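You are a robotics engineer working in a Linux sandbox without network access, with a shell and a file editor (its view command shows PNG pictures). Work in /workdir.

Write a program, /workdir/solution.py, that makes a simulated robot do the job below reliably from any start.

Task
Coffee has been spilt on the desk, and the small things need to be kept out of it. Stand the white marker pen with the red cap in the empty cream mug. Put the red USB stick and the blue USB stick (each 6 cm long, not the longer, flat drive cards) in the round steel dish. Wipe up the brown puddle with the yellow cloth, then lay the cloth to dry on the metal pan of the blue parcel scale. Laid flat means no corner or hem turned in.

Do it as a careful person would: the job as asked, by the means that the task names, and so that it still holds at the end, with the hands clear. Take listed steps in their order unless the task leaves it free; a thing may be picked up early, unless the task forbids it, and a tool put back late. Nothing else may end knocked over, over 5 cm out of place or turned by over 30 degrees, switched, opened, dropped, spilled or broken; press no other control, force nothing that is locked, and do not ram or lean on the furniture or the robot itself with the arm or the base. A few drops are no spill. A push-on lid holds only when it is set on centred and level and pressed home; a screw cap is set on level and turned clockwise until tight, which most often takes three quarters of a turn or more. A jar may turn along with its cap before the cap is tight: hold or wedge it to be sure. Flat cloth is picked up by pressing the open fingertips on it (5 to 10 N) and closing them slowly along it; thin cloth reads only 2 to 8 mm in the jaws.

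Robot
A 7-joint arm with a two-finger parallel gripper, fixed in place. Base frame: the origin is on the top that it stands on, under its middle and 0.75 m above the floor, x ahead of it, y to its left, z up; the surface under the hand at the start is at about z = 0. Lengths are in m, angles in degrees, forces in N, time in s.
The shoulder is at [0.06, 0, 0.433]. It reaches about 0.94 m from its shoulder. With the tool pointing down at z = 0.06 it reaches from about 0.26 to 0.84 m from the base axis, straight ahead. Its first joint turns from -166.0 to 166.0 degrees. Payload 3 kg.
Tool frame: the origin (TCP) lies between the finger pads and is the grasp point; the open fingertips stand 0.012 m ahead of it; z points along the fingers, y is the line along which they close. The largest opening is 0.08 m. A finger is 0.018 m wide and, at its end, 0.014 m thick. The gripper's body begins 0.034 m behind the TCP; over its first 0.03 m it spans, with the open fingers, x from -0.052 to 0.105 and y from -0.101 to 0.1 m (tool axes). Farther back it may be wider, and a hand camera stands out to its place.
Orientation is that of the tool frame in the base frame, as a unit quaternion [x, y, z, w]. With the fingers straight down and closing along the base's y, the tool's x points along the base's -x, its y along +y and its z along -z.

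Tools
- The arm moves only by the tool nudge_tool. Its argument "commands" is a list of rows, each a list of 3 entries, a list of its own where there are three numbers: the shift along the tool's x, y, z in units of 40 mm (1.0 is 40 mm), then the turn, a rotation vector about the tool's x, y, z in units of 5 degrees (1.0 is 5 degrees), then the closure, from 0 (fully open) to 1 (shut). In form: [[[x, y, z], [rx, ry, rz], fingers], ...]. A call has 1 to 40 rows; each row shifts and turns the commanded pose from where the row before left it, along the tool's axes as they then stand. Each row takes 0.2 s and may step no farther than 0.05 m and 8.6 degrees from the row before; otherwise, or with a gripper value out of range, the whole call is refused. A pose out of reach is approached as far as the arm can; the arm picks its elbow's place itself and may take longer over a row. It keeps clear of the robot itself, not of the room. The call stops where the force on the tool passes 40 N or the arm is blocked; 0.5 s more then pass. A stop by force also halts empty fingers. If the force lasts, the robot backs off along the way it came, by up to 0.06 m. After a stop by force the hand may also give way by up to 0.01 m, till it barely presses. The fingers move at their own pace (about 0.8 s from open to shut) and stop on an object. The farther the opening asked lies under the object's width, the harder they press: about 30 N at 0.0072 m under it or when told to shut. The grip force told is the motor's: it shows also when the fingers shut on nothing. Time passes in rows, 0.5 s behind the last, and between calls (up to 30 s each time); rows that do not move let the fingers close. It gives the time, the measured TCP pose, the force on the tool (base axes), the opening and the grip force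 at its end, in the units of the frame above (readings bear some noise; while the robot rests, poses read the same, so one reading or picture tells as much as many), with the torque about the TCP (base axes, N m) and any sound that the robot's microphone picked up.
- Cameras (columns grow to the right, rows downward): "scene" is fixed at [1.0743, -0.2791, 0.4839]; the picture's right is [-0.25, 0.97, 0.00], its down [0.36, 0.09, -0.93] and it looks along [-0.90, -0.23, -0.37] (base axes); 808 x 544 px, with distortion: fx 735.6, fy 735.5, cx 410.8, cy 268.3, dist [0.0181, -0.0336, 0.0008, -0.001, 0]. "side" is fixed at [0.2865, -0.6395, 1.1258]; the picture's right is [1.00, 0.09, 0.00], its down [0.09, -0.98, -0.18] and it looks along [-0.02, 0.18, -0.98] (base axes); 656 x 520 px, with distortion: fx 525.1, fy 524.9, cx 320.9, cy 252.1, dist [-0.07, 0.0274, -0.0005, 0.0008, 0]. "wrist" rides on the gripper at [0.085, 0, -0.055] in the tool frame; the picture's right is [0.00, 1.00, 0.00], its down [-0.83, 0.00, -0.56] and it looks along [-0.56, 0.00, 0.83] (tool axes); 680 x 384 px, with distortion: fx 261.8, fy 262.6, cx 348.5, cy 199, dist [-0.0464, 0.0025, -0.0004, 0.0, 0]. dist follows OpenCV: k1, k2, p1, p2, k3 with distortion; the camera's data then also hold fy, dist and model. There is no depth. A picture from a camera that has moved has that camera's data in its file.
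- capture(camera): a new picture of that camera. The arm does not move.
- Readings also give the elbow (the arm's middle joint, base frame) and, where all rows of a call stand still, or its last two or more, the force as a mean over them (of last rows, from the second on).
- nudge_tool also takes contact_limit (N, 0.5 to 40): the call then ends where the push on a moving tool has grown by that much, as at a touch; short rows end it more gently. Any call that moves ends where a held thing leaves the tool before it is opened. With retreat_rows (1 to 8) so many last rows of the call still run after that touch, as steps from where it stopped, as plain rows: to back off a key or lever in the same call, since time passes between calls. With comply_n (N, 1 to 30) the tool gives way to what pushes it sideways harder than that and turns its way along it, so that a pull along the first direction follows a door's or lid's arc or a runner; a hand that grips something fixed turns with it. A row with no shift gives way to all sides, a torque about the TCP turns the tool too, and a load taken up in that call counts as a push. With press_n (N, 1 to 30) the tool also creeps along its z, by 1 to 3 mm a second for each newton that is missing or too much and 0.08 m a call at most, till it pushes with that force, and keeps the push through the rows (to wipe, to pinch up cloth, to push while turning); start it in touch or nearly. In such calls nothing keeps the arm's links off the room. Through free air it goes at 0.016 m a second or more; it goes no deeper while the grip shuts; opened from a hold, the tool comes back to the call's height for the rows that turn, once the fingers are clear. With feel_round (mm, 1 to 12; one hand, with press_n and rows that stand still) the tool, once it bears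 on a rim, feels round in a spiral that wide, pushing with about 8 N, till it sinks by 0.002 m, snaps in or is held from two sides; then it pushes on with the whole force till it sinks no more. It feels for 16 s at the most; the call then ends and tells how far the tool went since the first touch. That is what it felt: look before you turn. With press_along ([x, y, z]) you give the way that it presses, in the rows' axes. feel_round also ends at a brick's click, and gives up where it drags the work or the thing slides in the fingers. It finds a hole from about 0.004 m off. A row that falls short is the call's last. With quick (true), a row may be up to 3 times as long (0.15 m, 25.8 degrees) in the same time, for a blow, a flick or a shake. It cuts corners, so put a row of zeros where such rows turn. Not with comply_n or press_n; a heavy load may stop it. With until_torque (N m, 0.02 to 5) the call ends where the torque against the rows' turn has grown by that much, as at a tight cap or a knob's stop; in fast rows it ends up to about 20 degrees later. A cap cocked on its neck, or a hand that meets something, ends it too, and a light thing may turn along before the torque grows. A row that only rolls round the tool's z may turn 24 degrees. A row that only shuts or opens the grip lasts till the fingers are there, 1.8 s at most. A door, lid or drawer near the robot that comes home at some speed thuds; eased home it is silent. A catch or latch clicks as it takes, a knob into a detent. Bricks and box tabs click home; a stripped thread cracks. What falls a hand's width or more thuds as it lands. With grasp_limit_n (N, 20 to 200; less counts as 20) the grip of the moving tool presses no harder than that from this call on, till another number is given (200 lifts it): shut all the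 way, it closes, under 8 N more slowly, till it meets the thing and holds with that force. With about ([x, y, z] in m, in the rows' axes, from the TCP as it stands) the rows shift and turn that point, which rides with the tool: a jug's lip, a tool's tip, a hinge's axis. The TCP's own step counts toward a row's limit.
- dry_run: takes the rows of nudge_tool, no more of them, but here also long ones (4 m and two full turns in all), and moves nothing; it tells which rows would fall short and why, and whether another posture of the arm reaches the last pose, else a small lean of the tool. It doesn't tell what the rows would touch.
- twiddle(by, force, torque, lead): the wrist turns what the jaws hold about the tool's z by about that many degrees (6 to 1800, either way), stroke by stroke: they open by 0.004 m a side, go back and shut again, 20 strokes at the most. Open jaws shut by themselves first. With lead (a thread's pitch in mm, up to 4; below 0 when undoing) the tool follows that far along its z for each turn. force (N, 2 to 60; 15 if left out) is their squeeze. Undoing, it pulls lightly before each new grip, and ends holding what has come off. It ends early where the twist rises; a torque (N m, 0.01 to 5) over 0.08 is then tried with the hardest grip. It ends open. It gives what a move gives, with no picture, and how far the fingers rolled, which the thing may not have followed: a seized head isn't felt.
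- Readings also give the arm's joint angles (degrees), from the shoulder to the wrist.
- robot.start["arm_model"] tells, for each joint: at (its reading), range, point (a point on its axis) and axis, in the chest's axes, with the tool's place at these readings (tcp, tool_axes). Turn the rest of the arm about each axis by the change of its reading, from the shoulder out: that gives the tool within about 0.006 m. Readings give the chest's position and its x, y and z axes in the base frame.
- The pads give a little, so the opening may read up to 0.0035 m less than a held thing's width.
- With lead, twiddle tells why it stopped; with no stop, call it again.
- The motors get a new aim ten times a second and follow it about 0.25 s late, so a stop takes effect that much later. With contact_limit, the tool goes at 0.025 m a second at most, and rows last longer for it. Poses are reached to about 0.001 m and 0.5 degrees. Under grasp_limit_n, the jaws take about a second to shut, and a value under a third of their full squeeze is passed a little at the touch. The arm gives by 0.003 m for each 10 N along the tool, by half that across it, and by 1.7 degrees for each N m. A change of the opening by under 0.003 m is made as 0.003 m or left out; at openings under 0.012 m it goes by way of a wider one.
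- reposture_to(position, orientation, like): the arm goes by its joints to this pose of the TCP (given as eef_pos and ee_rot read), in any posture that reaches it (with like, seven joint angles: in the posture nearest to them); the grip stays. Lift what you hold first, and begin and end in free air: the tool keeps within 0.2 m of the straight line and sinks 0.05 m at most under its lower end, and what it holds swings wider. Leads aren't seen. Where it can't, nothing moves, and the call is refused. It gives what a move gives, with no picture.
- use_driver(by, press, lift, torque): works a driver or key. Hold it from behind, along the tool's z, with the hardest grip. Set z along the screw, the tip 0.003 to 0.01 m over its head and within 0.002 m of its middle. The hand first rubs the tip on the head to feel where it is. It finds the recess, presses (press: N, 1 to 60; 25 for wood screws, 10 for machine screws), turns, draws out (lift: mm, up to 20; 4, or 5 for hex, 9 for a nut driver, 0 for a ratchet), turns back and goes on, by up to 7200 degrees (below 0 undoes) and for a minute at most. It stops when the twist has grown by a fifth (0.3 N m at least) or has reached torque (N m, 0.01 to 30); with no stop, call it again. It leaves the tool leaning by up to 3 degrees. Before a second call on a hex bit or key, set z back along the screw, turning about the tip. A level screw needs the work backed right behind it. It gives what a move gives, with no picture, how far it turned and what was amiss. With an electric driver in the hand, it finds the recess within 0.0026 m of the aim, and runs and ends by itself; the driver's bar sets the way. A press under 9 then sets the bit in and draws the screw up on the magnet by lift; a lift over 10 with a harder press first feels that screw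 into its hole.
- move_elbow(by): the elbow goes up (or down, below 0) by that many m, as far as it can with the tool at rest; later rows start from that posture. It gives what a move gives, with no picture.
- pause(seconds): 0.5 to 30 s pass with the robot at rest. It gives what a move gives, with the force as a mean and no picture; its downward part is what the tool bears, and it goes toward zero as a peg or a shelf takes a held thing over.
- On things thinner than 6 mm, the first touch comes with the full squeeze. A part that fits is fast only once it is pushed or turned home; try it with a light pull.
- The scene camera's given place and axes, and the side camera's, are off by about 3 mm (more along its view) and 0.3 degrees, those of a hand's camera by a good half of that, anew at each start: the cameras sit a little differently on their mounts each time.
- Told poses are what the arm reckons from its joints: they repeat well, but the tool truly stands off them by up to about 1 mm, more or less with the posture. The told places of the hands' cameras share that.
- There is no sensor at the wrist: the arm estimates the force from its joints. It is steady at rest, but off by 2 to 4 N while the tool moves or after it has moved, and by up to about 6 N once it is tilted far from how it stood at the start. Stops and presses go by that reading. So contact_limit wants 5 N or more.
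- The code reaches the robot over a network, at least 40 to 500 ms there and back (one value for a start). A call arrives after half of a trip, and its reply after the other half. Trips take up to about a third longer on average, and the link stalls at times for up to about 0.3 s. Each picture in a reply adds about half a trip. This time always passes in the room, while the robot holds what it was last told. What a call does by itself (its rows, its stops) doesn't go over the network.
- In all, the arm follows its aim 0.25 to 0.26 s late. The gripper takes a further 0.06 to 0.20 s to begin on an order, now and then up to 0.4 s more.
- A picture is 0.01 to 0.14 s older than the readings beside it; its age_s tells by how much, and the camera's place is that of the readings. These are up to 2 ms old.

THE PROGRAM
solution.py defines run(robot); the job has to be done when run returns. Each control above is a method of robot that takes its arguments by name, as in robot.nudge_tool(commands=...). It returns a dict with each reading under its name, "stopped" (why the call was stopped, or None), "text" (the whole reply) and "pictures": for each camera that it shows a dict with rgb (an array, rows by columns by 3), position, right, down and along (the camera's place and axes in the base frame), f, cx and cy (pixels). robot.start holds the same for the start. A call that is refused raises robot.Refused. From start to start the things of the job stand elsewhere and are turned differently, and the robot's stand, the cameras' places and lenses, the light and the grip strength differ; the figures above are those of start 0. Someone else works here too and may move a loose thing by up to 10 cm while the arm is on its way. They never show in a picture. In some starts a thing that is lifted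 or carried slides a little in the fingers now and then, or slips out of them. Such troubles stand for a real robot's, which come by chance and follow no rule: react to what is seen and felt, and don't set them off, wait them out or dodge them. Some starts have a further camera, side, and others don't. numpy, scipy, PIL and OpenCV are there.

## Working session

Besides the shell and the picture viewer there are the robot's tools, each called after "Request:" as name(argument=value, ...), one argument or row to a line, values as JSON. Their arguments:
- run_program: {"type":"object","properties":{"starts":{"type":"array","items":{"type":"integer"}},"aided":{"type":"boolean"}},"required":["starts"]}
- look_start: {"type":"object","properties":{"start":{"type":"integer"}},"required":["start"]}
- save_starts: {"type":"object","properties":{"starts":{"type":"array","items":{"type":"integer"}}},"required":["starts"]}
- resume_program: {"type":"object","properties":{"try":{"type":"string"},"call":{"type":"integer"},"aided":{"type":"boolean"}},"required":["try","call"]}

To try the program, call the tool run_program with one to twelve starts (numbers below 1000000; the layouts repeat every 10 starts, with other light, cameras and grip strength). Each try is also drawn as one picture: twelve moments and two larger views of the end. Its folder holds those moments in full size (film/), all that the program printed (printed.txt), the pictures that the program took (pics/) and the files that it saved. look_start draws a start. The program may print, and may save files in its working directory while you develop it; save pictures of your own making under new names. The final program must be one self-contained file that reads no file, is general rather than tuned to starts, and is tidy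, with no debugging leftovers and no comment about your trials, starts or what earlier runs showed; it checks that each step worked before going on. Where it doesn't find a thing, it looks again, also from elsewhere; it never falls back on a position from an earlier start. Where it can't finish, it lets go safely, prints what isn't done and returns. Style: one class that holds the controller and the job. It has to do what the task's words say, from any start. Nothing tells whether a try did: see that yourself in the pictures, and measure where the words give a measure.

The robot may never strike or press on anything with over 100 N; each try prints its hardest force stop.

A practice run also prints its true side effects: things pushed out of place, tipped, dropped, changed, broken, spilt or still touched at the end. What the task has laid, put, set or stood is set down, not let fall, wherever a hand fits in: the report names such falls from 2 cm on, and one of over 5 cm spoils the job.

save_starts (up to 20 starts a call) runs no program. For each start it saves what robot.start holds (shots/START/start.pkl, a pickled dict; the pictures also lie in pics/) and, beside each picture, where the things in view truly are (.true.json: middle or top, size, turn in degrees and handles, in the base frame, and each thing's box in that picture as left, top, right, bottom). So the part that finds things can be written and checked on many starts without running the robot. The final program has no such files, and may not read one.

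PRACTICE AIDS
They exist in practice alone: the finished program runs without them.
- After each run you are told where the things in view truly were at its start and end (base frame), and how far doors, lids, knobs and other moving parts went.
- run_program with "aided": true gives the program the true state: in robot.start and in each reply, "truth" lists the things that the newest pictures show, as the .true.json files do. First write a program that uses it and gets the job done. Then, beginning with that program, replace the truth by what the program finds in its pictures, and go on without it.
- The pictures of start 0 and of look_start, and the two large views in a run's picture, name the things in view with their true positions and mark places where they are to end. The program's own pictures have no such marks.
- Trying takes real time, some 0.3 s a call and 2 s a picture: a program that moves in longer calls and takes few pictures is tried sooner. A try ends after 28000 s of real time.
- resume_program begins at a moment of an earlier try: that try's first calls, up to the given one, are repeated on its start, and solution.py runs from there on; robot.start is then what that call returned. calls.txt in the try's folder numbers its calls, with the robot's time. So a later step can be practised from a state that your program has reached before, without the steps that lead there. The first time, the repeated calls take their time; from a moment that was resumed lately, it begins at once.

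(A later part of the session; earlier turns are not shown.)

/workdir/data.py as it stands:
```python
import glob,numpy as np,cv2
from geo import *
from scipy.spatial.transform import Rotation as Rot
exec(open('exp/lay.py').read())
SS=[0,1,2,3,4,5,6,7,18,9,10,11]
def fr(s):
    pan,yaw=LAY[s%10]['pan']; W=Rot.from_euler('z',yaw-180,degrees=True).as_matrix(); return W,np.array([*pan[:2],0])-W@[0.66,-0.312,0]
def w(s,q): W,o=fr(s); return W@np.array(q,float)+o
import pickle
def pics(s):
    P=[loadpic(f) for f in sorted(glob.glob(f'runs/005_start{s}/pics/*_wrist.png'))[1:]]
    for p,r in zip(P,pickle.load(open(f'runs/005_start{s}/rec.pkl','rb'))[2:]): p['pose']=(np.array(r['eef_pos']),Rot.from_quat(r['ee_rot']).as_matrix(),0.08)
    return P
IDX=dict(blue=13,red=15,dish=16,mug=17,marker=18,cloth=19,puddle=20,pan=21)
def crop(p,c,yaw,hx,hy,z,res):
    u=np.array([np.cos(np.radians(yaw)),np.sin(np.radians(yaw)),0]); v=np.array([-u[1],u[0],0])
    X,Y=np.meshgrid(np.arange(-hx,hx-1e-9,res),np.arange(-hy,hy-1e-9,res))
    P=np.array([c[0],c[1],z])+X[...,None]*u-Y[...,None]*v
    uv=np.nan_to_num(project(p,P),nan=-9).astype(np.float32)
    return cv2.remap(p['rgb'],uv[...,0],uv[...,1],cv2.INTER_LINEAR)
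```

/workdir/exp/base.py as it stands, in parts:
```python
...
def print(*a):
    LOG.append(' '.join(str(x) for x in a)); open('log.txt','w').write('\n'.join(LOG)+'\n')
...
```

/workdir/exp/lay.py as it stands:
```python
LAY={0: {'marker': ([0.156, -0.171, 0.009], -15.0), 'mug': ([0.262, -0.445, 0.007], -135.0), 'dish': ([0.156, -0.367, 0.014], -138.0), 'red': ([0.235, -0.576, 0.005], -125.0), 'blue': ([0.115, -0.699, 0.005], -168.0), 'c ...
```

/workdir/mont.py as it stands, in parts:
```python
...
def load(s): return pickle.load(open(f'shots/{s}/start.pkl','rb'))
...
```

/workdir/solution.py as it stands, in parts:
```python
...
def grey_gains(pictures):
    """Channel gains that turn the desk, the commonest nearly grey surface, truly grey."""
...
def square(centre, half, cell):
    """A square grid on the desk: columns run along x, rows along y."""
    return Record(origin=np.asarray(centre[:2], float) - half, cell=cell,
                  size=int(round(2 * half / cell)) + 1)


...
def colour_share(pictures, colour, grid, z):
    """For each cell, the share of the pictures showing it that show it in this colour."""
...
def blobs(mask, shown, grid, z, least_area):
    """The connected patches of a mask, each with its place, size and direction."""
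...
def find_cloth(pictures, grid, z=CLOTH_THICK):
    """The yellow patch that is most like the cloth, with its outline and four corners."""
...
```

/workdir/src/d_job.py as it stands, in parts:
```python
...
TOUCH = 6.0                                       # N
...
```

View /workdir/start0/pics/000_scene.png

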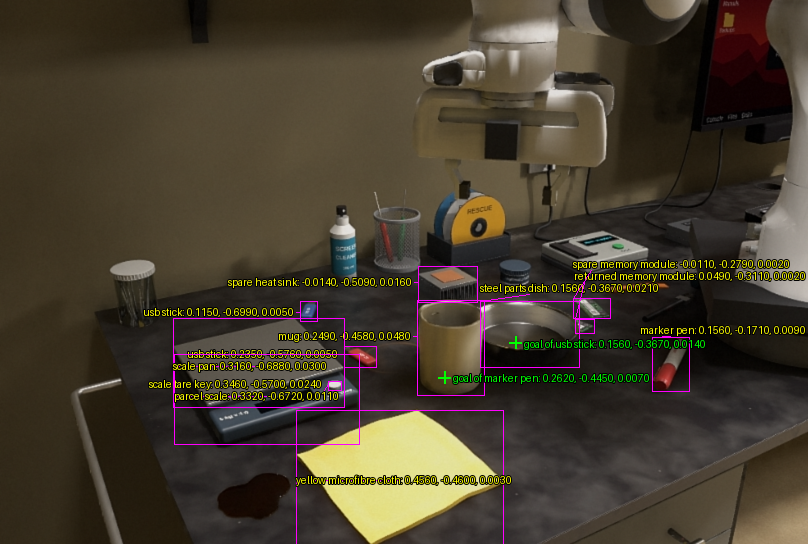

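Request:
run_program(
  starts=[8,2,5,1],
  aided=true,
)

```text
start 8: the program ran to its end; ended at 395 s after 307 calls; force stops 0; side effects: none; picture: runs/006_start8/film.png
truly, at the start (base frame, m): marker pen middle [0.259, -0.093, 0.009], turned -93.0 degrees; mug top [0.45, -0.18, 0.007], turned -90.0 degrees; usb stick middle [0.513, -0.3, 0.005], turned 27.0 degrees; dish top [0.32, -0.26, 0.014], turned 180.0 degrees; usb stick middle [0.559, -0.541, 0.005], turned 47.0 degrees; yellow microfibre cloth middle [0.598, -0.054, 0.003], its own corners [[0.673, 0.033, 0.003], [0.516, 0.021, 0.006], [0.525, -0.136, 0.003], [0.682, -0.124, 0.005]], 100% lying open; parcel scale pan top [0.66, -0.312, 0.032], turned 180.0 degrees; spray head middle [0.42, -0.56, 0.124], slid to 0.0 (shut 0.0, open 0.005); spare heat sink middle [0.3, -0.42, 0.016], turned 180.0 degrees; mug middle [0.45, -0.198, 0.048], turned -90.0 degrees; steel parts dish middle [0.32, -0.26, 0.021], turned 180.0 degrees; screen cleaner middle [0.42, -0.56, 0.056], turned 180.0 degrees; pen pot middle [0.31, -0.57, 0.049], turned 180.0 degrees; red precision screwdriver middle [0.325, -0.593, 0.068], turned -145.0 degrees; green precision screwdriver middle [0.289, -0.588, 0.068], turned 130.0 degrees; paste pot lid middle [0.17, -0.41, 0.023], turned 180.0 degrees
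truly, at the end (base frame, m): marker pen middle [0.432, -0.175, 0.074], turned 160.0 degrees; mug top [0.45, -0.18, 0.007], turned -90.0 degrees; usb stick middle [0.323, -0.291, 0.019], turned -83.0 degrees; dish top [0.322, -0.262, 0.014], turned 179.0 degrees; usb stick middle [0.314, -0.247, 0.019], turned -140.0 degrees; yellow microfibre cloth middle [0.657, -0.325, 0.038], its own corners [[0.583, -0.404, 0.031], [0.675, -0.329, 0.035], [0.743, -0.26, 0.035], [0.587, -0.25, 0.037]], 86% lying open; parcel scale pan top [0.66, -0.312, 0.032], turned 180.0 degrees; scale pan middle [0.66, -0.313, 0.03], slid to -0.0 (shut 0.0, open 0.004); parcel scale middle [0.66, -0.29, 0.011], turned 180.0 degrees; scale tare key middle [0.598, -0.208, 0.024], slid to -0.0 (shut 0.0, open 0.002); bud pot lid middle [0.755, -0.57, 0.081], turned 180.0 degrees; cotton bud middle [0.753, -0.553, 0.04], turned 7.0 degrees; cotton bud middle [0.741, -0.56, 0.04], turned 52.0 degrees; cotton bud middle [0.766, -0.557, 0.04], turned -38.0 degrees; cotton bud middle [0.738, -0.572, 0.04], turned 97.0 degrees; cotton bud middle [0.772, -0.568, 0.04], turned -83.0 degrees
truly, parts that move: spray head slides from 0 (shut) to 5 (open) mm: 0 at the start, 0 to 0 on the way, 0 at the end; scale tare key slides from 0 (shut) to 2 (open) mm: -0 at the start, -0 to -0 on the way, -0 at the end; scale pan slides from 0 (shut) to 4 (open) mm: -0 at the start, -0 to 0.3 on the way, -0 at the end; top pedestal drawer slides from 0 (shut) to 455 (open) mm: 0 at the start, 0 to 0 on the way, 0 at the end
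Trouble: the arm cannot get there.
Trouble: the arm cannot get there.
Trouble: the arm cannot get there.
The job is done.

start 2: the program ran to its end; ended at 62 s after 85 calls; force stops 0; side effects: none; picture: runs/006_start2/film.png
truly, at the start (base frame, m): marker pen middle [0.25, 0.299, 0.009], turned -33.0 degrees; mug top [0.41, 0.226, 0.007], turned -45.0 degrees; usb stick middle [0.27, 0.157, 0.005], turned -156.0 degrees; dish top [0.375, 0.078, 0.014], turned -135.0 degrees; usb stick middle [0.556, 0.009, 0.005], turned -2.0 degrees; yellow microfibre cloth middle [0.425, 0.42, 0.003], its own corners [[0.417, 0.535, 0.003], [0.314, 0.415, 0.006], [0.431, 0.311, 0.003], [0.534, 0.43, 0.005]], 100% lying open; parcel scale pan top [0.652, 0.282, 0.032], turned -135.0 degrees; spare heat sink middle [0.474, -0.049, 0.016], turned -135.0 degrees; paste pot lid middle [0.375, -0.134, 0.023], turned -135.0 degrees; steel parts dish middle [0.375, 0.078, 0.021], turned -135.0 degrees; rescue disc middle [0.452, -0.212, 0.063], turned -135.0 degrees; thermal paste pot middle [0.375, -0.134, 0.012], turned -135.0 degrees; spray head middle [0.658, -0.064, 0.124], slid to 0.0 (shut 0.0, open 0.005); backup disc middle [0.472, -0.232, 0.063], turned -135.0 degrees; returned memory module middle [0.276, 0.014, 0.002], turned -121.0 degrees; blue microfibre cloth middle [0.53, -0.152, 0.603], its own corners [[0.533, -0.074, 0.603], [0.458, -0.148, 0.606], [0.526, -0.227, 0.603], [0.601, -0.154, 0.604]], 100% lying open
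truly, at the end (base frame, m): marker pen middle [0.25, 0.299, 0.009], turned -33.0 degrees; mug top [0.41, 0.226, 0.007], turned -45.0 degrees; usb stick middle [0.27, 0.157, 0.005], turned -156.0 degrees; dish top [0.375, 0.078, 0.014], turned -135.0 degrees; usb stick middle [0.556, 0.009, 0.005], turned -2.0 degrees; yellow microfibre cloth middle [0.425, 0.42, 0.003], its own corners [[0.417, 0.535, 0.003], [0.314, 0.415, 0.006], [0.431, 0.311, 0.003], [0.534, 0.43, 0.005]], 100% lying open; parcel scale pan top [0.652, 0.282, 0.032], turned -135.0 degrees; rescue disc middle [0.452, -0.212, 0.063], turned -135.0 degrees; backup disc middle [0.472, -0.232, 0.063], turned -135.0 degrees; drivers disc middle [0.492, -0.251, 0.063], turned -135.0 degrees; paste pot lid middle [0.375, -0.134, 0.023], turned -135.0 degrees; thermal paste pot middle [0.375, -0.134, 0.012], turned -135.0 degrees; memory tester middle [0.248, -0.247, 0.02], turned -135.0 degrees; disc rack middle [0.474, -0.233, 0.023], turned -135.0 degrees; test key middle [0.207, -0.25, 0.036], slid to -0.0 (shut 0.0, open 0.002); memory tester plug middle [0.359, -0.472, 0.15], turned -135.0 degrees
truly, parts that move: spray head slides from 0 (shut) to 5 (open) mm: 0 at the start, 0 to 0 on the way, 0 at the end; test key slides from 0 (shut) to 2 (open) mm: -0 at the start, -0 to -0 on the way, -0 at the end
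Trouble: stopped in row 2: the arm was blocked (forearm on something outside); the commanded pose is now the measured one.
Trouble: stopped in row 2: the arm was blocked; the commanded pose is now the measured one.
Trouble: stopped in row 2: the arm was blocked; the commanded pose is now the measured one.
Trouble: stopped in row 2: the arm was blocked (forearm on something outside); the commanded pose is now the measured one.
solution.py:235: RuntimeWarning: invalid value encountered in divide
  return total / np.maximum(count, min(2, len(pictures)))
Trouble: stopped in row 2: the arm was blocked; the commanded pose is now the measured one.
Trouble: stopped in row 2: the arm was blocked; the commanded pose is now the measured one.
Trouble: stopped in row 2: the arm was blocked; the commanded pose is now the measured one.
Trouble: stopped in row 2: the arm was blocked; the commanded pose is now the measured one.
Trouble: stopped in row 2: the arm was blocked (forearm on something outside); the commanded pose is now the measured one.
Trouble: stopped in row 2: the arm was blocked (forearm on something outside); the commanded pose is now the measured one.
Trouble: stopped in row 2: the arm was blocked (forearm on something outside); the commanded pose is now the measured one.
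Trouble: stopped in row 2: the arm was blocked; the commanded pose is now the measured one.
Trouble: stopped in row 2: the arm was blocked (forearm on something outside); the commanded pose is now the measured one.
Trouble: stopped in row 2: the arm was blocked (forearm on something outside); the commanded pose is now the measured one.
Trouble: stopped in row 2: the arm was blocked; the commanded pose is now the measured one.
Trouble: stopped in row 2: the arm was blocked (forearm on something outside); the commanded pose is now the measured one.
Trouble: the puddle is nowhere to be seen.
Trouble: the puddle is nowhere to be seen.
Trouble: the puddle is nowhere to be seen.
Trouble: the puddle is nowhere to be seen.
                                                ~~~~~~~~~~~~^^^^^^^
  File "solution.py", line 1304, in attempt
    step(*arguments)
    ~~~~^^^^^^^^^^^^
  File "solution.py", line 1371, in g
    try: r = f(self, *a, **k)
             ~^^^^^^^^^^^^^^^
  File "solution.py", line 1283, in lay_cloth
    pan, side = self.things["pan"], self.held.side
                ~~~~~~~~~~~^^^^^^^
KeyError: 'pan'

start 5: the program ran to its end; ended at 188 s after 163 calls; force stops 1, the hardest at 40 N; side effects: none; picture: runs/006_start5/film.png
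truly, at the start (base frame, m): marker pen middle [0.266, 0.177, 0.009], turned -171.0 degrees; mug top [0.514, 0.121, 0.007], turned -45.0 degrees; usb stick middle [0.366, 0.156, 0.005], turned -141.0 degrees; dish top [0.41, 0.043, 0.014], turned -135.0 degrees; usb stick middle [0.724, -0.006, 0.005], turned -111.0 degrees; yellow microfibre cloth middle [0.46, 0.385, 0.003], its own corners [[0.452, 0.499, 0.003], [0.35, 0.38, 0.006], [0.467, 0.276, 0.003], [0.569, 0.395, 0.005]], 100% lying open; parcel scale pan top [0.687, 0.246, 0.032], turned -135.0 degrees; mug middle [0.527, 0.108, 0.048], turned -45.0 degrees; steel parts dish middle [0.41, 0.043, 0.021], turned -135.0 degrees; scale tare key middle [0.57, 0.276, 0.024], slid to -0.0 (shut 0.0, open 0.002); spray head middle [0.693, -0.099, 0.124], slid to 0.0 (shut 0.0, open 0.005); spare heat sink middle [0.509, -0.085, 0.016], turned -135.0 degrees; scale pan middle [0.688, 0.246, 0.03], slid to -0.0 (shut 0.0, open 0.004); returned memory module middle [0.311, -0.021, 0.002], turned -121.0 degrees; parcel scale middle [0.672, 0.262, 0.011], turned -135.0 degrees; screen cleaner middle [0.693, -0.099, 0.056], turned -135.0 degrees
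truly, at the end (base frame, m): marker pen middle [0.266, 0.177, 0.009], turned -171.0 degrees; mug top [0.514, 0.121, 0.007], turned -45.0 degrees; usb stick middle [0.397, 0.015, 0.019], turned -120.0 degrees; dish top [0.41, 0.043, 0.014], turned -135.0 degrees; usb stick middle [0.724, -0.006, 0.005], turned -111.0 degrees; yellow microfibre cloth middle [0.46, 0.385, 0.003], its own corners [[0.452, 0.499, 0.003], [0.35, 0.38, 0.006], [0.467, 0.276, 0.003], [0.569, 0.395, 0.005]], 100% lying open; parcel scale pan top [0.687, 0.246, 0.032], turned -135.0 degrees; test key middle [0.243, -0.285, 0.036], slid to -0.0 (shut 0.0, open 0.002); memory tester plug middle [0.395, -0.508, 0.15], turned -135.0 degrees; memory tester middle [0.283, -0.283, 0.02], turned -135.0 degrees; memory tester cord middle [0.371, -0.439, 0.025]; rescue disc middle [0.488, -0.247, 0.063], turned -135.0 degrees; backup disc middle [0.508, -0.267, 0.063], turned -135.0 degrees; monitor plug middle [0.317, -0.585, 0.15], turned -135.0 degrees; paste pot lid middle [0.41, -0.17, 0.023], turned -135.0 degrees; drivers disc middle [0.527, -0.287, 0.063], turned -135.0 degrees
truly, parts that move: scale tare key slides from 0 (shut) to 2 (open) mm: -0 at the start, -0 to -0 on the way, -0 at the end; spray head slides from 0 (shut) to 5 (open) mm: 0 at the start, 0 to 0 on the way, 0 at the end; scale pan slides from 0 (shut) to 4 (open) mm: -0 at the start, -0 to -0 on the way, -0 at the end; test key slides from 0 (shut) to 2 (open) mm: -0 at the start, -0 to -0 on the way, -0 at the end; top pedestal drawer slides from 0 (shut) to 455 (open) mm: 0 at the start, 0 to 0 on the way, 0 at the end
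Trouble: stopped in row 3: the arm was blocked (forearm on something outside); the commanded pose is now the measured one.
Trouble: stopped in row 3: the arm was blocked (forearm on something outside); the commanded pose is now the measured one.
Trouble: stopped in row 3: the arm was blocked (forearm on something outside); the commanded pose is now the measured one.
Trouble: stopped in row 3: the arm was blocked (forearm on something outside); the commanded pose is now the measured one.
Trouble: stopped in row 3: the arm was blocked; the commanded pose is now the measured one.
Trouble: stopped in row 3: the arm was blocked (forearm on something outside); the commanded pose is now the measured one.
Trouble: stopped in row 3: the arm was blocked (forearm on something outside); the commanded pose is now the measured one.
Trouble: stopped in row 3: the arm was blocked; the commanded pose is now the measured one.
Trouble: stopped in row 3: the arm was blocked (forearm on something outside); the commanded pose is now the measured one.
Trouble: stopped in row 3: the force on the tool passed its limit at 40 N (the readings are from after the stop); the commanded pose is now the measured one.
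Trouble: stopped in row 3: the arm was blocked (forearm on something outside); the commanded pose is now the measured one.
Trouble: stopped in row 3: the arm was blocked (forearm on something outside); the commanded pose is now the measured one.
Trouble: the puddle is nowhere to be seen.
Trouble: the puddle is nowhere to be seen.
Trouble: the puddle is nowhere to be seen.
Trouble: the puddle is nowhere to be seen.
                                                ~~~~~~~~~~~~^^^^^^^
  File "solution.py", line 1304, in attempt
    step(*arguments)
    ~~~~^^^^^^^^^^^^
  File "solution.py", line 1371, in g
    try: r = f(self, *a, **k)
             ~^^^^^^^^^^^^^^^
  File "solution.py", line 1283, in lay_cloth
    pan, side = self.things["pan"], self.held.side
                ~~~~~~~~~~~^^^^^^^
KeyError: 'pan'

start 1: the program ran to its end; ended at 345 s after 270 calls; force stops 0; side effects: none; picture: runs/006_start1/film.png
truly, at the start (base frame, m): marker pen middle [0.274, 0.112, 0.009], turned 3.0 degrees; mug top [0.542, -0.151, 0.007], turned 165.0 degrees; usb stick middle [0.499, -0.253, 0.005], turned 152.0 degrees; dish top [0.37, -0.21, 0.014], turned 180.0 degrees; usb stick middle [0.552, -0.404, 0.005], turned 13.0 degrees; yellow microfibre cloth middle [0.648, -0.004, 0.003], its own corners [[0.723, 0.083, 0.003], [0.566, 0.071, 0.006], [0.575, -0.086, 0.003], [0.732, -0.074, 0.005]], 100% lying open; parcel scale pan top [0.71, -0.262, 0.032], turned 180.0 degrees; rescue disc middle [0.22, -0.47, 0.063], turned 180.0 degrees; paste pot lid middle [0.22, -0.36, 0.023], turned 180.0 degrees; spare heat sink middle [0.35, -0.37, 0.016], turned 180.0 degrees; spray head middle [0.47, -0.51, 0.124], slid to 0.0 (shut 0.0, open 0.005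); thermal paste pot middle [0.22, -0.36, 0.012], turned 180.0 degrees; backup disc middle [0.22, -0.498, 0.063], turned 180.0 degrees; steel parts dish middle [0.37, -0.21, 0.021], turned 180.0 degrees; drivers disc middle [0.22, -0.526, 0.063], turned 180.0 degrees; returned memory module middle [0.255, -0.185, 0.002], turned -166.0 degrees
truly, at the end (base frame, m): marker pen middle [0.524, -0.146, 0.074], turned 158.0 degrees; mug top [0.542, -0.151, 0.007], turned 165.0 degrees; usb stick middle [0.38, -0.223, 0.019], turned 141.0 degrees; dish top [0.37, -0.21, 0.014], turned 180.0 degrees; usb stick middle [0.368, -0.191, 0.019], turned -20.0 degrees; yellow microfibre cloth middle [0.703, -0.259, 0.037], its own corners [[0.634, -0.343, 0.035], [0.73, -0.286, 0.035], [0.782, -0.186, 0.035], [0.625, -0.188, 0.039]], 91% lying open; parcel scale pan top [0.71, -0.262, 0.032], turned 180.0 degrees; scale pan middle [0.71, -0.263, 0.03], slid to -0.0 (shut 0.0, open 0.004); parcel scale middle [0.71, -0.24, 0.011], turned 180.0 degrees; scale tare key middle [0.648, -0.158, 0.024], slid to -0.0 (shut 0.0, open 0.002); mug middle [0.525, -0.147, 0.048], turned 165.0 degrees; bud pot lid middle [0.805, -0.52, 0.081], turned 180.0 degrees; cotton bud middle [0.803, -0.503, 0.04], turned 7.0 degrees; cotton bud middle [0.791, -0.51, 0.04], turned 52.0 degrees; cotton bud middle [0.816, -0.507, 0.04], turned -38.0 degrees; cotton bud middle [0.788, -0.522, 0.04], turned 97.0 degrees
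truly, parts that move: spray head slides from 0 (shut) to 5 (open) mm: 0 at the start, 0 to 0 on the way, 0 at the end; scale tare key slides from 0 (shut) to 2 (open) mm: -0 at the start, -0 to -0 on the way, -0 at the end; scale pan slides from 0 (shut) to 4 (open) mm: -0 at the start, -0 to 0.2 on the way, -0 at the end; top pedestal drawer slides from 0 (shut) to 455 (open) mm: 0 at the start, 0 to 0 on the way, 0 at the end
Trouble: the blue stick did not get down into the dish.
Trouble: the blue stick did not get down into the dish.
The job is done.
```

```bash
cd /workdir && head -60 runs/006_start2/log.txt | grep -v TRUE | cut -c1-220
```

```text
>> survey
    #1 t 0.8 1  <[399,-19,313] y0 t0> F [0.0, 0.0, 0.1] gap 0.0801 0.1 q [-2,-26,-1,164,-1,42,-3]  
    #2 cap0 scene
    #3 t 3.2 8  <[314,-177,250] y-34 t25> F [-0.5, 1.9, 0.2] gap 0.0801 0.1 q [-19,-7,-16,155,-2,57,2]  
    #4 cap1 wrist
    #5 t 4.6 2  <[355,-205,250] y-34 t25> F [-1.2, 0.9, 0.9] gap 0.0801 0.1 q [-19,1,-16,146,0,59,0] stopped in row 2: the arm was blocked (forearm on something outside);  
!! survey RuntimeError('stopped in row 2: the arm was blocked (forearm on something outside); the commanded pose is now the measured one')
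>> let_go
>> survey
    #6 t 5.3 1  <[355,-205,250] y-34 t25> F [-1.1, 0.8, 1.1] gap 0.0801 0.0 q [-19,0,-16,146,0,59,0]  
    #7 t 6.3 2  <[314,-177,250] y-34 t24> F [0.4, -0.7, 2.6] gap 0.0801 0.0 q [-19,-7,-16,155,-2,57,2]  
    #8 cap2 wrist
    #9 t 7.3 2  <[355,-205,250] y-34 t25> F [-2.4, 2.2, 0.5] gap 0.0801 0.1 q [-19,1,-16,146,0,59,0]  
    #10 cap3 wrist
    #11 t 9.1 2  <[345,-200,244] y-34 t25> F [1.5, -0.5, 3.7] gap 0.0801 0.0 q [-19,0,-16,148,0,58,-1] stopped in row 2: the arm was blocked; the commanded pose is now the m 
!! survey RuntimeError('stopped in row 2: the arm was blocked; the commanded pose is now the measured one')
>> let_go
>> survey
    #12 t 9.8 1  <[345,-200,244] y-34 t25> F [1.6, -0.6, 3.7] gap 0.0801 0.1 q [-19,0,-16,148,0,58,-1]  
    #13 t 10.6 1  <[314,-177,249] y-34 t25> F [0.1, -0.5, 1.0] gap 0.0801 0.1 q [-19,-7,-16,155,-2,57,2]  
    #14 cap4 wrist
    #15 t 11.6 2  <[355,-206,251] y-35 t24> F [-1.6, 0.9, 1.5] gap 0.0801 0.0 q [-19,0,-16,146,0,59,0]  
    #16 cap5 wrist
    #17 t 13.4 2  <[341,-205,244] y-34 t24> F [-0.2, 0.6, 3.0] gap 0.0801 0.1 q [-19,0,-17,148,-1,57,-1] stopped in row 2: the arm was blocked; the commanded pose is now the m 
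!! survey RuntimeError('stopped in row 2: the arm was blocked; the commanded pose is now the measured one')
>> let_go
>> survey
    #18 t 14.1 1  <[341,-205,244] y-34 t24> F [-0.1, 0.7, 2.9] gap 0.0801 0.1 q [-19,0,-17,148,-1,57,-1]  
    #19 t 14.9 1  <[314,-177,250] y-34 t24> F [1.4, 0.6, 2.3] gap 0.0801 0.0 q [-19,-7,-16,155,-3,57,2]  
    #20 cap6 wrist
    #21 t 17.0 2  <[345,-197,245] y-34 t25> F [-0.8, -1.0, 1.4] gap 0.0801 0.1 q [-18,0,-16,148,0,58,0] stopped in row 2: the arm was blocked (forearm on something outside);  
!! survey RuntimeError('stopped in row 2: the arm was blocked (forearm on something outside); the commanded pose is now the measured one')
>> let_go
>> stand_marker
>> locate mug
  = measure mug None cpu0.0
  = guesses mug [] cpu0.0
>> survey [5]
    #22 t 17.8 1  <[345,-197,245] y-34 t25> F [-0.6, -1.3, 1.6] gap 0.0801 0.0 q [-18,0,-16,148,0,58,0]  
    #23 t 18.6 1  <[315,-177,250] y-34 t24> F [-0.4, 0.2, 0.1] gap 0.0801 0.1 q [-19,-7,-16,155,-3,57,2]  
    #24 cap7 wrist
    #25 t 19.6 2  <[355,-206,250] y-34 t24> F [-2.8, 1.7, 1.9] gap 0.0801 0.1 q [-18,0,-17,146,0,59,-1]  
    #26 cap8 wrist
    #27 t 20.6 2  <[349,-212,249] y-34 t24> F [-0.8, 0.5, 1.8] gap 0.0801 0.2 q [-19,0,-17,146,0,58,-1] stopped in row 2: the arm was blocked; the commanded pose is now the m 
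!! survey RuntimeError('stopped in row 2: the arm was blocked; the commanded pose is now the measured one')
!! locate RuntimeError('stopped in row 2: the arm was blocked; the commanded pose is now the measured one')
!! stand_marker RuntimeError('stopped in row 2: the arm was blocked; the commanded pose is now the measured one')
>> let_go
>> stand_marker
>> locate mug
  = measure mug None cpu0.0
  = guesses mug [] cpu0.0
>> survey [5]
    #28 t 21.3 1  <[349,-212,249] y-34 t24> F [-0.8, 0.4, 1.5] gap 0.0801 0.1 q [-19,0,-17,146,0,58,-1]  
    #29 t 22.3 2  <[314,-176,250] y-34 t24> F [-1.4, -1.5, 1.3] gap 0.0801 0.1 q [-19,-7,-16,155,-2,57,2]  
```

View /workdir/runs/006_start2/film.png

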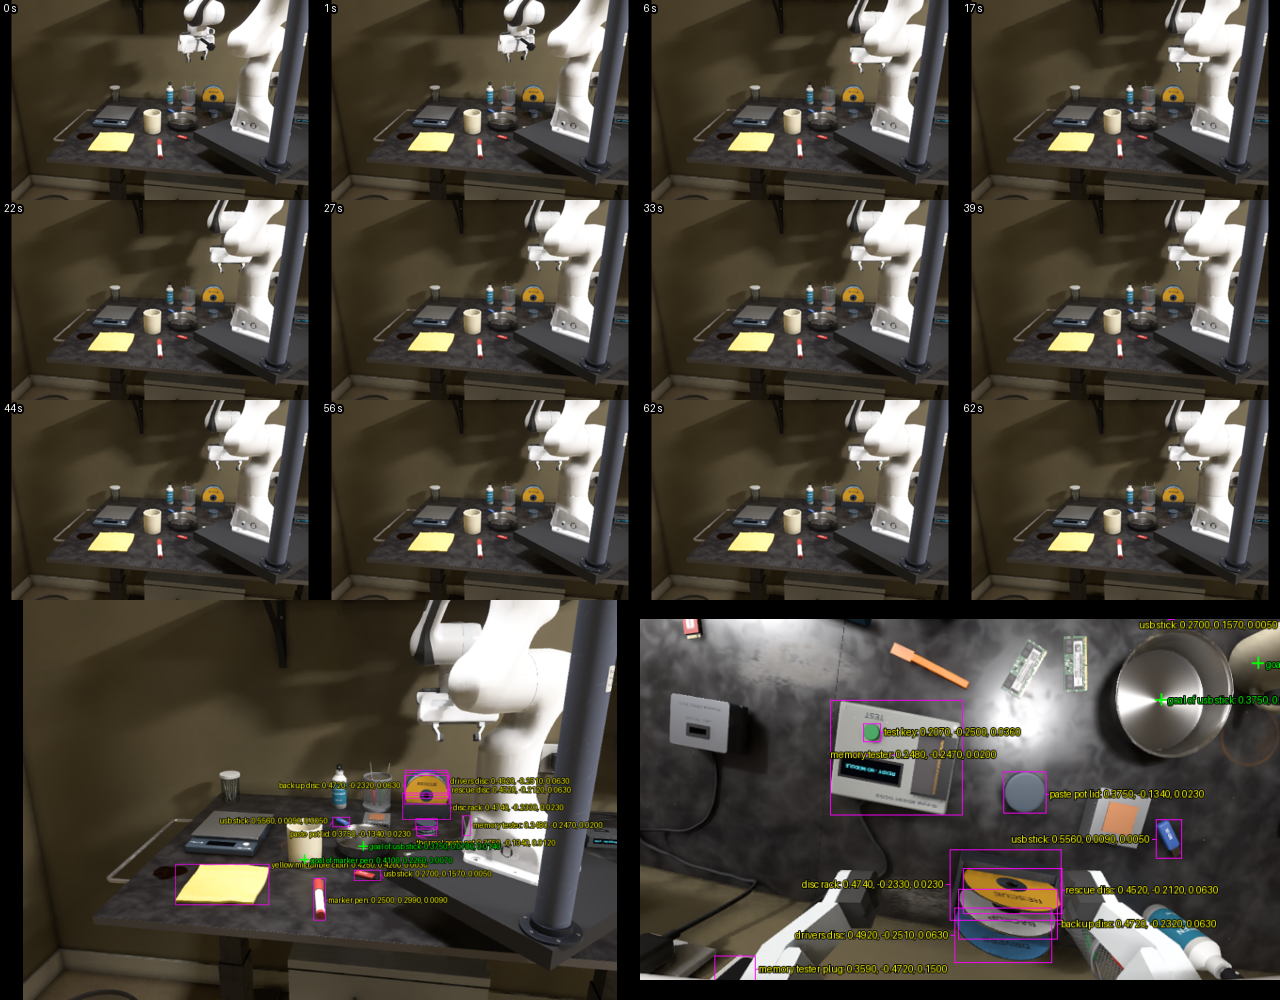

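```bash
cd /workdir && cat > t1.py <<'E'
import pickle,numpy as np,cv2
import solution as S
from data import LAY
ims=[]
for s in range(20):
    st=pickle.load(open(f'shots/{s}/start.pkl','rb'))
    p=dict(st['pictures']['scene']); p['image']=p['rgb']*S.grey_gains([p]); p['clear']=np.ones(p['rgb'].shape[:2],bool)
    g=S.square((0.06,0),0.85,0.004)
    c=S.find_cloth([p],g)
    sh,cn=S.colour_share([p],S.is_yellow,g,0.004)
    bl=S.blobs(sh>0.5,cn>0,g,0,0.002)
    print(s,list(st['pictures']),st['eef_pos'],None if c is None else c.centre.round(2),LAY[s%10]['cloth'][0],[(b.centre[:2].round(2).tolist(),round(b.length,3),round(b.width,3)) for b in bl], np.round(p['position'],2))
    if s<10 or 1: ims.append(cv2.resize(p['rgb'],(404,272),interpolation=cv2.INTER_AREA))
cv2.imwrite('v/a.png',np.vstack([np.hstack(ims[i:i+4]) for i in range(0,12,4)])[:,:,::-1])
E
python3 t1.py | sed 's/np.float64//g'; grep -v TRUE runs/006_start5/log.txt | grep -n -m1 blocked; grep -v TRUE runs/006_start5/log.txt | grep -v cap | head -48 | cut -c1-330 | tail -32
```

```text
0 ['scene', 'wrist', 'side'] [0.3009, -0.3809, 0.2683] [-0.44 -0.52  0.  ] [0.456, -0.46, 0.003] [([-0.44, -0.52], (0.286), (0.099))] [ 1.07 -0.28  0.48]
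1 ['scene', 'wrist', 'side'] [0.3051, -0.3124, 0.3409] [ 0.67 -0.03  0.  ] [0.648, -0.004, 0.003] [([0.27, -0.66], (0.183), (0.076)), ([0.67, -0.03], (0.166), (0.081))] [-0.05  0.99  0.72]
2 ['scene', 'wrist', 'side'] [0.3992, -0.0185, 0.3131] [ 0.6  -0.38  0.  ] [0.425, 0.42, 0.003] [([0.6, -0.38], (0.251), (0.127)), ([0.43, 0.48], (0.091), (0.066))] [-0.53  0.86  0.56]
3 ['scene', 'wrist', 'side'] [0.3993, -0.0958, 0.3152] [0.5  0.43 0.  ] [0.496, 0.42, 0.003] [([0.45, -0.38], (0.245), (0.041)), ([0.5, 0.43], (0.156), (0.146))] [0.98 0.92 0.53]
4 ['scene', 'wrist', 'side'] [0.4789, -0.0164, 0.2808] [0.68 0.   0.  ] [0.648, -0.004, 0.003] [([0.21, -0.51], (0.119), (0.032)), ([0.68, 0.0], (0.169), (0.121))] [0.39 0.01 1.13]
5 ['scene', 'wrist', 'side'] [0.4881, 0.1112, 0.2973] [ 0.54 -0.51  0.  ] [0.46, 0.385, 0.003] [([0.54, -0.51], (0.305), (0.102))] [0.25 1.   0.45]
6 ['scene', 'wrist', 'side'] [0.3185, 0.3886, 0.3681] [0.44 0.42 0.  ] [0.425, 0.42, 0.003] [([0.44, 0.42], (0.17), (0.088))] [1.26 0.6  0.39]
7 ['scene', 'wrist', 'side'] [0.4063, -0.0584, 0.3522] None [0.46, 0.385, 0.003] [([0.59, -0.6], (0.415), (0.116))] [0.11 0.98 0.37]
8 ['scene', 'wrist', 'side'] [0.4051, -0.3572, 0.3058] [ 0.6  -0.06  0.  ] [0.598, -0.054, 0.003] [([0.08, -0.7], (0.241), (0.109)), ([0.6, -0.05], (0.161), (0.132))] [0.69 0.57 0.52]
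9 ['scene', 'wrist', 'side'] [0.4078, -0.3239, 0.3521] [ 0.61 -0.06  0.  ] [0.598, -0.053, 0.003] [([-0.06, -0.59], (0.284), (0.031)), ([0.61, -0.06], (0.152), (0.143))] [ 1.37 -0.14  0.46]
10 ['scene', 'wrist', 'side'] [0.1397, -0.3745, 0.3045] None [0.456, -0.46, 0.003] [([-0.49, -0.66], (0.412), (0.126))] [0.95 0.11 0.36]
11 ['scene', 'wrist', 'side'] [0.1825, -0.2818, 0.335] [ 0.21 -0.71  0.  ] [0.648, -0.004, 0.003] [([0.21, -0.71], (0.263), (0.127))] [0.26 1.14 0.56]
12 ['scene', 'wrist', 'side'] [0.429, 0.227, 0.3497] [ 0.5  -0.46  0.  ] [0.425, 0.42, 0.003] [([0.5, -0.46], (0.287), (0.098)), ([0.44, 0.48], (0.065), (0.05))] [0.25 1.   0.46]
13 ['scene', 'wrist', 'side'] [0.4679, 0.1201, 0.2653] [0.5  0.42 0.  ] [0.496, 0.42, 0.003] [([0.44, -0.52], (0.352), (0.061)), ([0.5, 0.42], (0.161), (0.138))] [0.84 1.05 0.42]
14 ['scene', 'wrist', 'side'] [0.4968, -0.1298, 0.3483] [-0.21 -0.6   0.  ] [0.648, -0.004, 0.003] [([-0.16, -0.59], (0.434), (0.036))] [ 1.39 -0.09  0.34]
15 ['scene', 'wrist', 'side'] [0.329, 0.3011, 0.3006] [ 0.69 -0.57  0.  ] [0.46, 0.385, 0.003] [([0.65, -0.5], (0.372), (0.128)), ([0.68, -0.55], (0.087), (0.07))] [-0.17  0.76  0.36]
16 ['scene', 'wrist', 'side'] [0.3798, 0.3617, 0.2948] [0.42 0.43 0.  ] [0.425, 0.42, 0.003] [([0.63, -0.34], (0.239), (0.113)), ([0.42, 0.43], (0.153), (0.145))] [-0.39  0.46  0.47]
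17 ['scene', 'wrist', 'side'] [0.3256, 0.4413, 0.2717] [ 0.48 -0.55  0.  ] [0.46, 0.385, 0.003] [([0.48, -0.55], (0.323), (0.089))] [0.46 1.06 0.46]
18 ['scene', 'wrist', 'side'] [0.1788, -0.3486, 0.3476] [ 0.6  -0.08  0.  ] [0.598, -0.054, 0.003] [([0.12, -0.73], (0.25), (0.131)), ([0.6, -0.08], (0.139), (0.073))] [0.4  0.63 0.44]
19 ['scene', 'wrist', 'side'] [0.2262, -0.458, 0.2735] [ 0.61 -0.07  0.  ] [0.598, -0.053, 0.003] [([-0.04, -0.73], (0.343), (0.084)), ([0.61, -0.07], (0.156), (0.128))] [1.12 0.39 0.43]
10:    #9 t 8.9 5  <[300,-306,241] y-46 t22> F [0.5, -1.7, -1.4] gap 0.08 0.1 q [-22,5,-29,142,0,55,-6] stopped in row 3: the arm was blocked (forearm on something outside);  
>> survey
    #18 t 17.4 1  <[296,-306,241] y-45 t23> F [1.1, -1.2, -1.1] gap 0.08 0.1 q [-22,5,-30,142,0,56,-6]  
    #19 t 18.6 3  <[272,-225,250] y-46 t24> F [0.8, -1.7, 0.0] gap 0.08 0.0 q [-20,-8,-27,155,-4,57,4]  
    #21 t 19.8 2  <[306,-263,249] y-46 t25> F [0.2, -0.8, -1.0] gap 0.08 0.1 q [-19,1,-28,145,1,59,-1]  
    #23 t 20.9 2  <[269,-296,251] y-46 t24> F [1.5, -1.2, -0.3] gap 0.08 0.1 q [-23,1,-31,145,-3,59,-5]  
    #25 t 23.6 5  <[295,-306,242] y-45 t23> F [1.2, -0.8, -1.0] gap 0.08 0.0 q [-22,5,-30,142,0,57,-6] stopped in row 3: the arm was blocked (forearm on something outside);  
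!! survey RuntimeError('stopped in row 3: the arm was blocked (forearm on something outside); the commanded pose is now the measured one')
>> let_go
>> survey
    #26 t 24.4 1  <[295,-306,242] y-45 t23> F [1.2, -0.8, -1.0] gap 0.08 0.0 q [-22,5,-30,142,0,57,-6]  
    #27 t 25.6 3  <[273,-226,250] y-46 t24> F [2.0, -1.3, -0.1] gap 0.08 0.1 q [-20,-8,-28,155,-4,57,4]  
    #29 t 26.8 2  <[307,-262,248] y-46 t25> F [-0.4, -1.1, -0.8] gap 0.08 0.1 q [-19,1,-28,146,1,59,0]  
    #31 t 28.0 2  <[269,-297,250] y-46 t25> F [1.3, -1.3, -0.1] gap 0.08 0.0 q [-22,1,-31,145,-3,59,-5]  
    #33 t 30.9 5  <[294,-306,241] y-45 t23> F [1.1, -1.2, -1.0] gap 0.08 0.2 q [-22,5,-30,142,0,57,-6] stopped in row 3: the arm was blocked (forearm on something outside);  
!! survey RuntimeError('stopped in row 3: the arm was blocked (forearm on something outside); the commanded pose is now the measured one')
>> let_go
>> stand_marker
>> locate mug
  = measure mug None cpu0.3
  = guesses mug [] cpu0.3
>> survey [5]
    #34 t 31.9 1  <[294,-306,241] y-45 t23> F [1.1, -1.3, -1.0] gap 0.08 0.0 q [-22,5,-30,142,0,57,-6]  
    #35 t 33.2 3  <[272,-226,250] y-46 t24> F [1.2, -2.2, -0.1] gap 0.08 0.1 q [-20,-8,-28,155,-4,57,3]  
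    #37 t 34.3 2  <[307,-263,250] y-47 t25> F [0.4, -1.8, -2.3] gap 0.08 0.0 q [-19,1,-28,145,1,59,0]  
    #39 t 35.6 2  <[270,-296,250] y-46 t24> F [1.0, -1.4, -0.3] gap 0.08 0.1 q [-22,1,-31,145,-3,59,-5]  
    #41 t 38.7 5  <[296,-305,242] y-45 t23> F [1.6, -0.8, -0.6] gap 0.08 0.0 q [-21,5,-30,142,0,56,-6] stopped in row 3: the arm was blocked; the commanded pose is now the m 
!! survey RuntimeError('stopped in row 3: the arm was blocked; the commanded pose is now the measured one')
!! locate RuntimeError('stopped in row 3: the arm was blocked; the commanded pose is now the measured one')
!! stand_marker RuntimeError('stopped in row 3: the arm was blocked; the commanded pose is now the measured one')
>> let_go
>> stand_marker
>> locate mug
```

View /workdir/v/a.png

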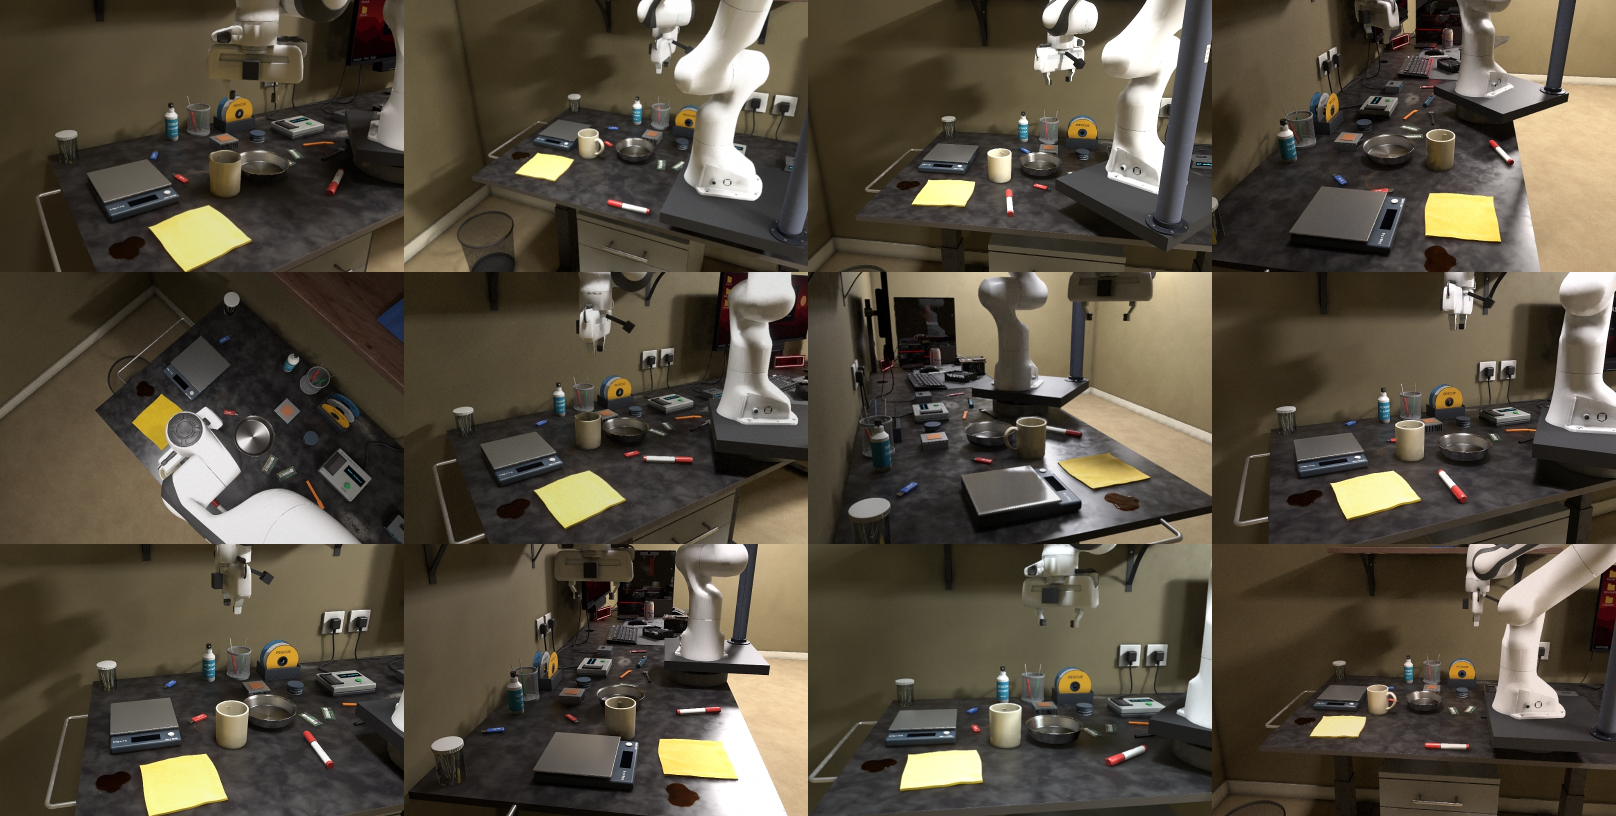

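```bash
cd /workdir && cat > lg.sh <<'E'
#!/bin/sh
# lg.sh run_start [from_call to_call]  : compact log
f=$(ls -d runs/$1)/log.txt
if [ -z "$2" ]; then awk '/^    #/{n=$1} /^(>>|!!|  back)/{print n, $0}' $f | cut -c1-${W:-170}
else awk -v a=$2 -v b=$3 '/^    #/{n=substr($1,2)+0} n>=a&&n<=b' $f | sed "s/^ *//; s/{'contact_limit': 6.0}/CL/; s/stopped in row \([0-9]*\): the force on the tool changed.*/TOUCH/; s/, /,/g" | cut -c1-${W:-170}; fi
E
chmod +x lg.sh; W=420 ./lg.sh 006_start8; echo; W=420 ./lg.sh 006_start1
```

```text
 >> survey
#32   back -1 edges [{normal=[0,1000,0] offset=0.1013 length=0.5925},{normal=[0,-1000,0] offset=0.6277 length=0.342},{normal=[1000,0,0] offset=0.804 length=0.477}] walls 1 {'mug': '{centre=[446,-181,95] score=0.611}', 'dish': '{centre=[318,-261,42] score=0.6279}', 'pan': '{centre=[656,-313,32] score=0.6531 yaw=90.5}'}
#32 >> stand_marker
#32 >> locate mug
#39 >> locate marker
#61 !! choose RuntimeError('the arm cannot get there')
#61 !! stand_marker RuntimeError('the arm cannot get there')
#61 >> let_go
#61 >> stand_marker
#61 >> locate mug
#68 >> locate marker
#90 !! choose RuntimeError('the arm cannot get there')
#90 !! stand_marker RuntimeError('the arm cannot get there')
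#90 >> let_go
#90 >> stand_marker
#90 >> locate mug
#97 >> locate marker
#119 !! choose RuntimeError('the arm cannot get there')
#119 !! stand_marker RuntimeError('the arm cannot get there')
#119 >> let_go
#119 >> stand_marker
#119 >> locate mug
#126 >> locate marker
#147 >> pick marker {grasp=<[253,-144,16] y-93 t31> gap=0.042 pitch=32 cost=0.5 axis=[848,0,530] tip=[94,0,68]}
#175 >> stow_stick red stick
#175 >> locate dish
#182 >> locate red stick
#189 >> pick red stick {grasp=<[505,-305,15] y-7 t12> gap=0.05 pitch=12 cost=10.81}
#213 >> stow_stick blue stick
#213 >> locate dish
#220 >> locate blue stick
#227 >> pick blue stick {grasp=<[550,-543,15] y-130 t-11> gap=0.036 pitch=-12 cost=2.514}
#251 >> wipe_puddle
#258 >> locate pan
#265 >> pinch_cloth
#265 >> locate cloth
#293 >> lay_cloth

 >> survey
#32   back -1 edges [{normal=[-9,1000,0] offset=0.1519 length=0.699},{normal=[-1000,-9,0] offset=0.01547 length=0.0885},{normal=[9,-1000,0] offset=0.5853 length=0.198},{normal=[1000,9,0] offset=0.8491 length=0.5565}] walls 1 {'mug': '{centre=[539,-151,95] score=0.6767}', 'dish': '{centre=[367,-211,42] score=0.6434}', 'pan': '{centre=[704,-261,32] score=0.5871 yaw=90.5}'}
#32 >> stand_marker
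#32 >> locate mug
#39 >> locate marker
#46 >> pick marker {grasp=<[320,113,16] y2 t31> gap=0.042 pitch=32 cost=0.5 axis=[848,0,530] tip=[94,0,68]}
#72 >> stow_stick red stick
#72 >> locate dish
#79 >> locate red stick
#86 >> pick red stick {grasp=<[503,-258,15] y-61 t12> gap=0.05 pitch=12 cost=17.52}
#110 >> stow_stick blue stick
#110 >> locate dish
#117 >> locate blue stick
#124 >> pick blue stick {grasp=<[541,-404,14] y-168 t0> gap=0.036 pitch=0 cost=0.7104}
#138 !! stow_stick RuntimeError('the blue stick did not get down into the dish')
#138 >> let_go
#143 >> stow_stick blue stick
#143 >> locate dish
#150 >> locate blue stick
#157 >> pick blue stick {grasp=<[542,-404,13] y11 t0> gap=0.036 pitch=0 cost=0.3459}
#171 !! stow_stick RuntimeError('the blue stick did not get down into the dish')
#171 >> let_go
#176 >> stow_stick blue stick
#176 >> locate dish
#183 >> locate blue stick
#190 >> pick blue stick {grasp=<[542,-406,14] y10 t0> gap=0.036 pitch=0 cost=0.4379}
#214 >> wipe_puddle
#221 >> locate pan
#228 >> pinch_cloth
#228 >> locate cloth
#256 >> lay_cloth
```

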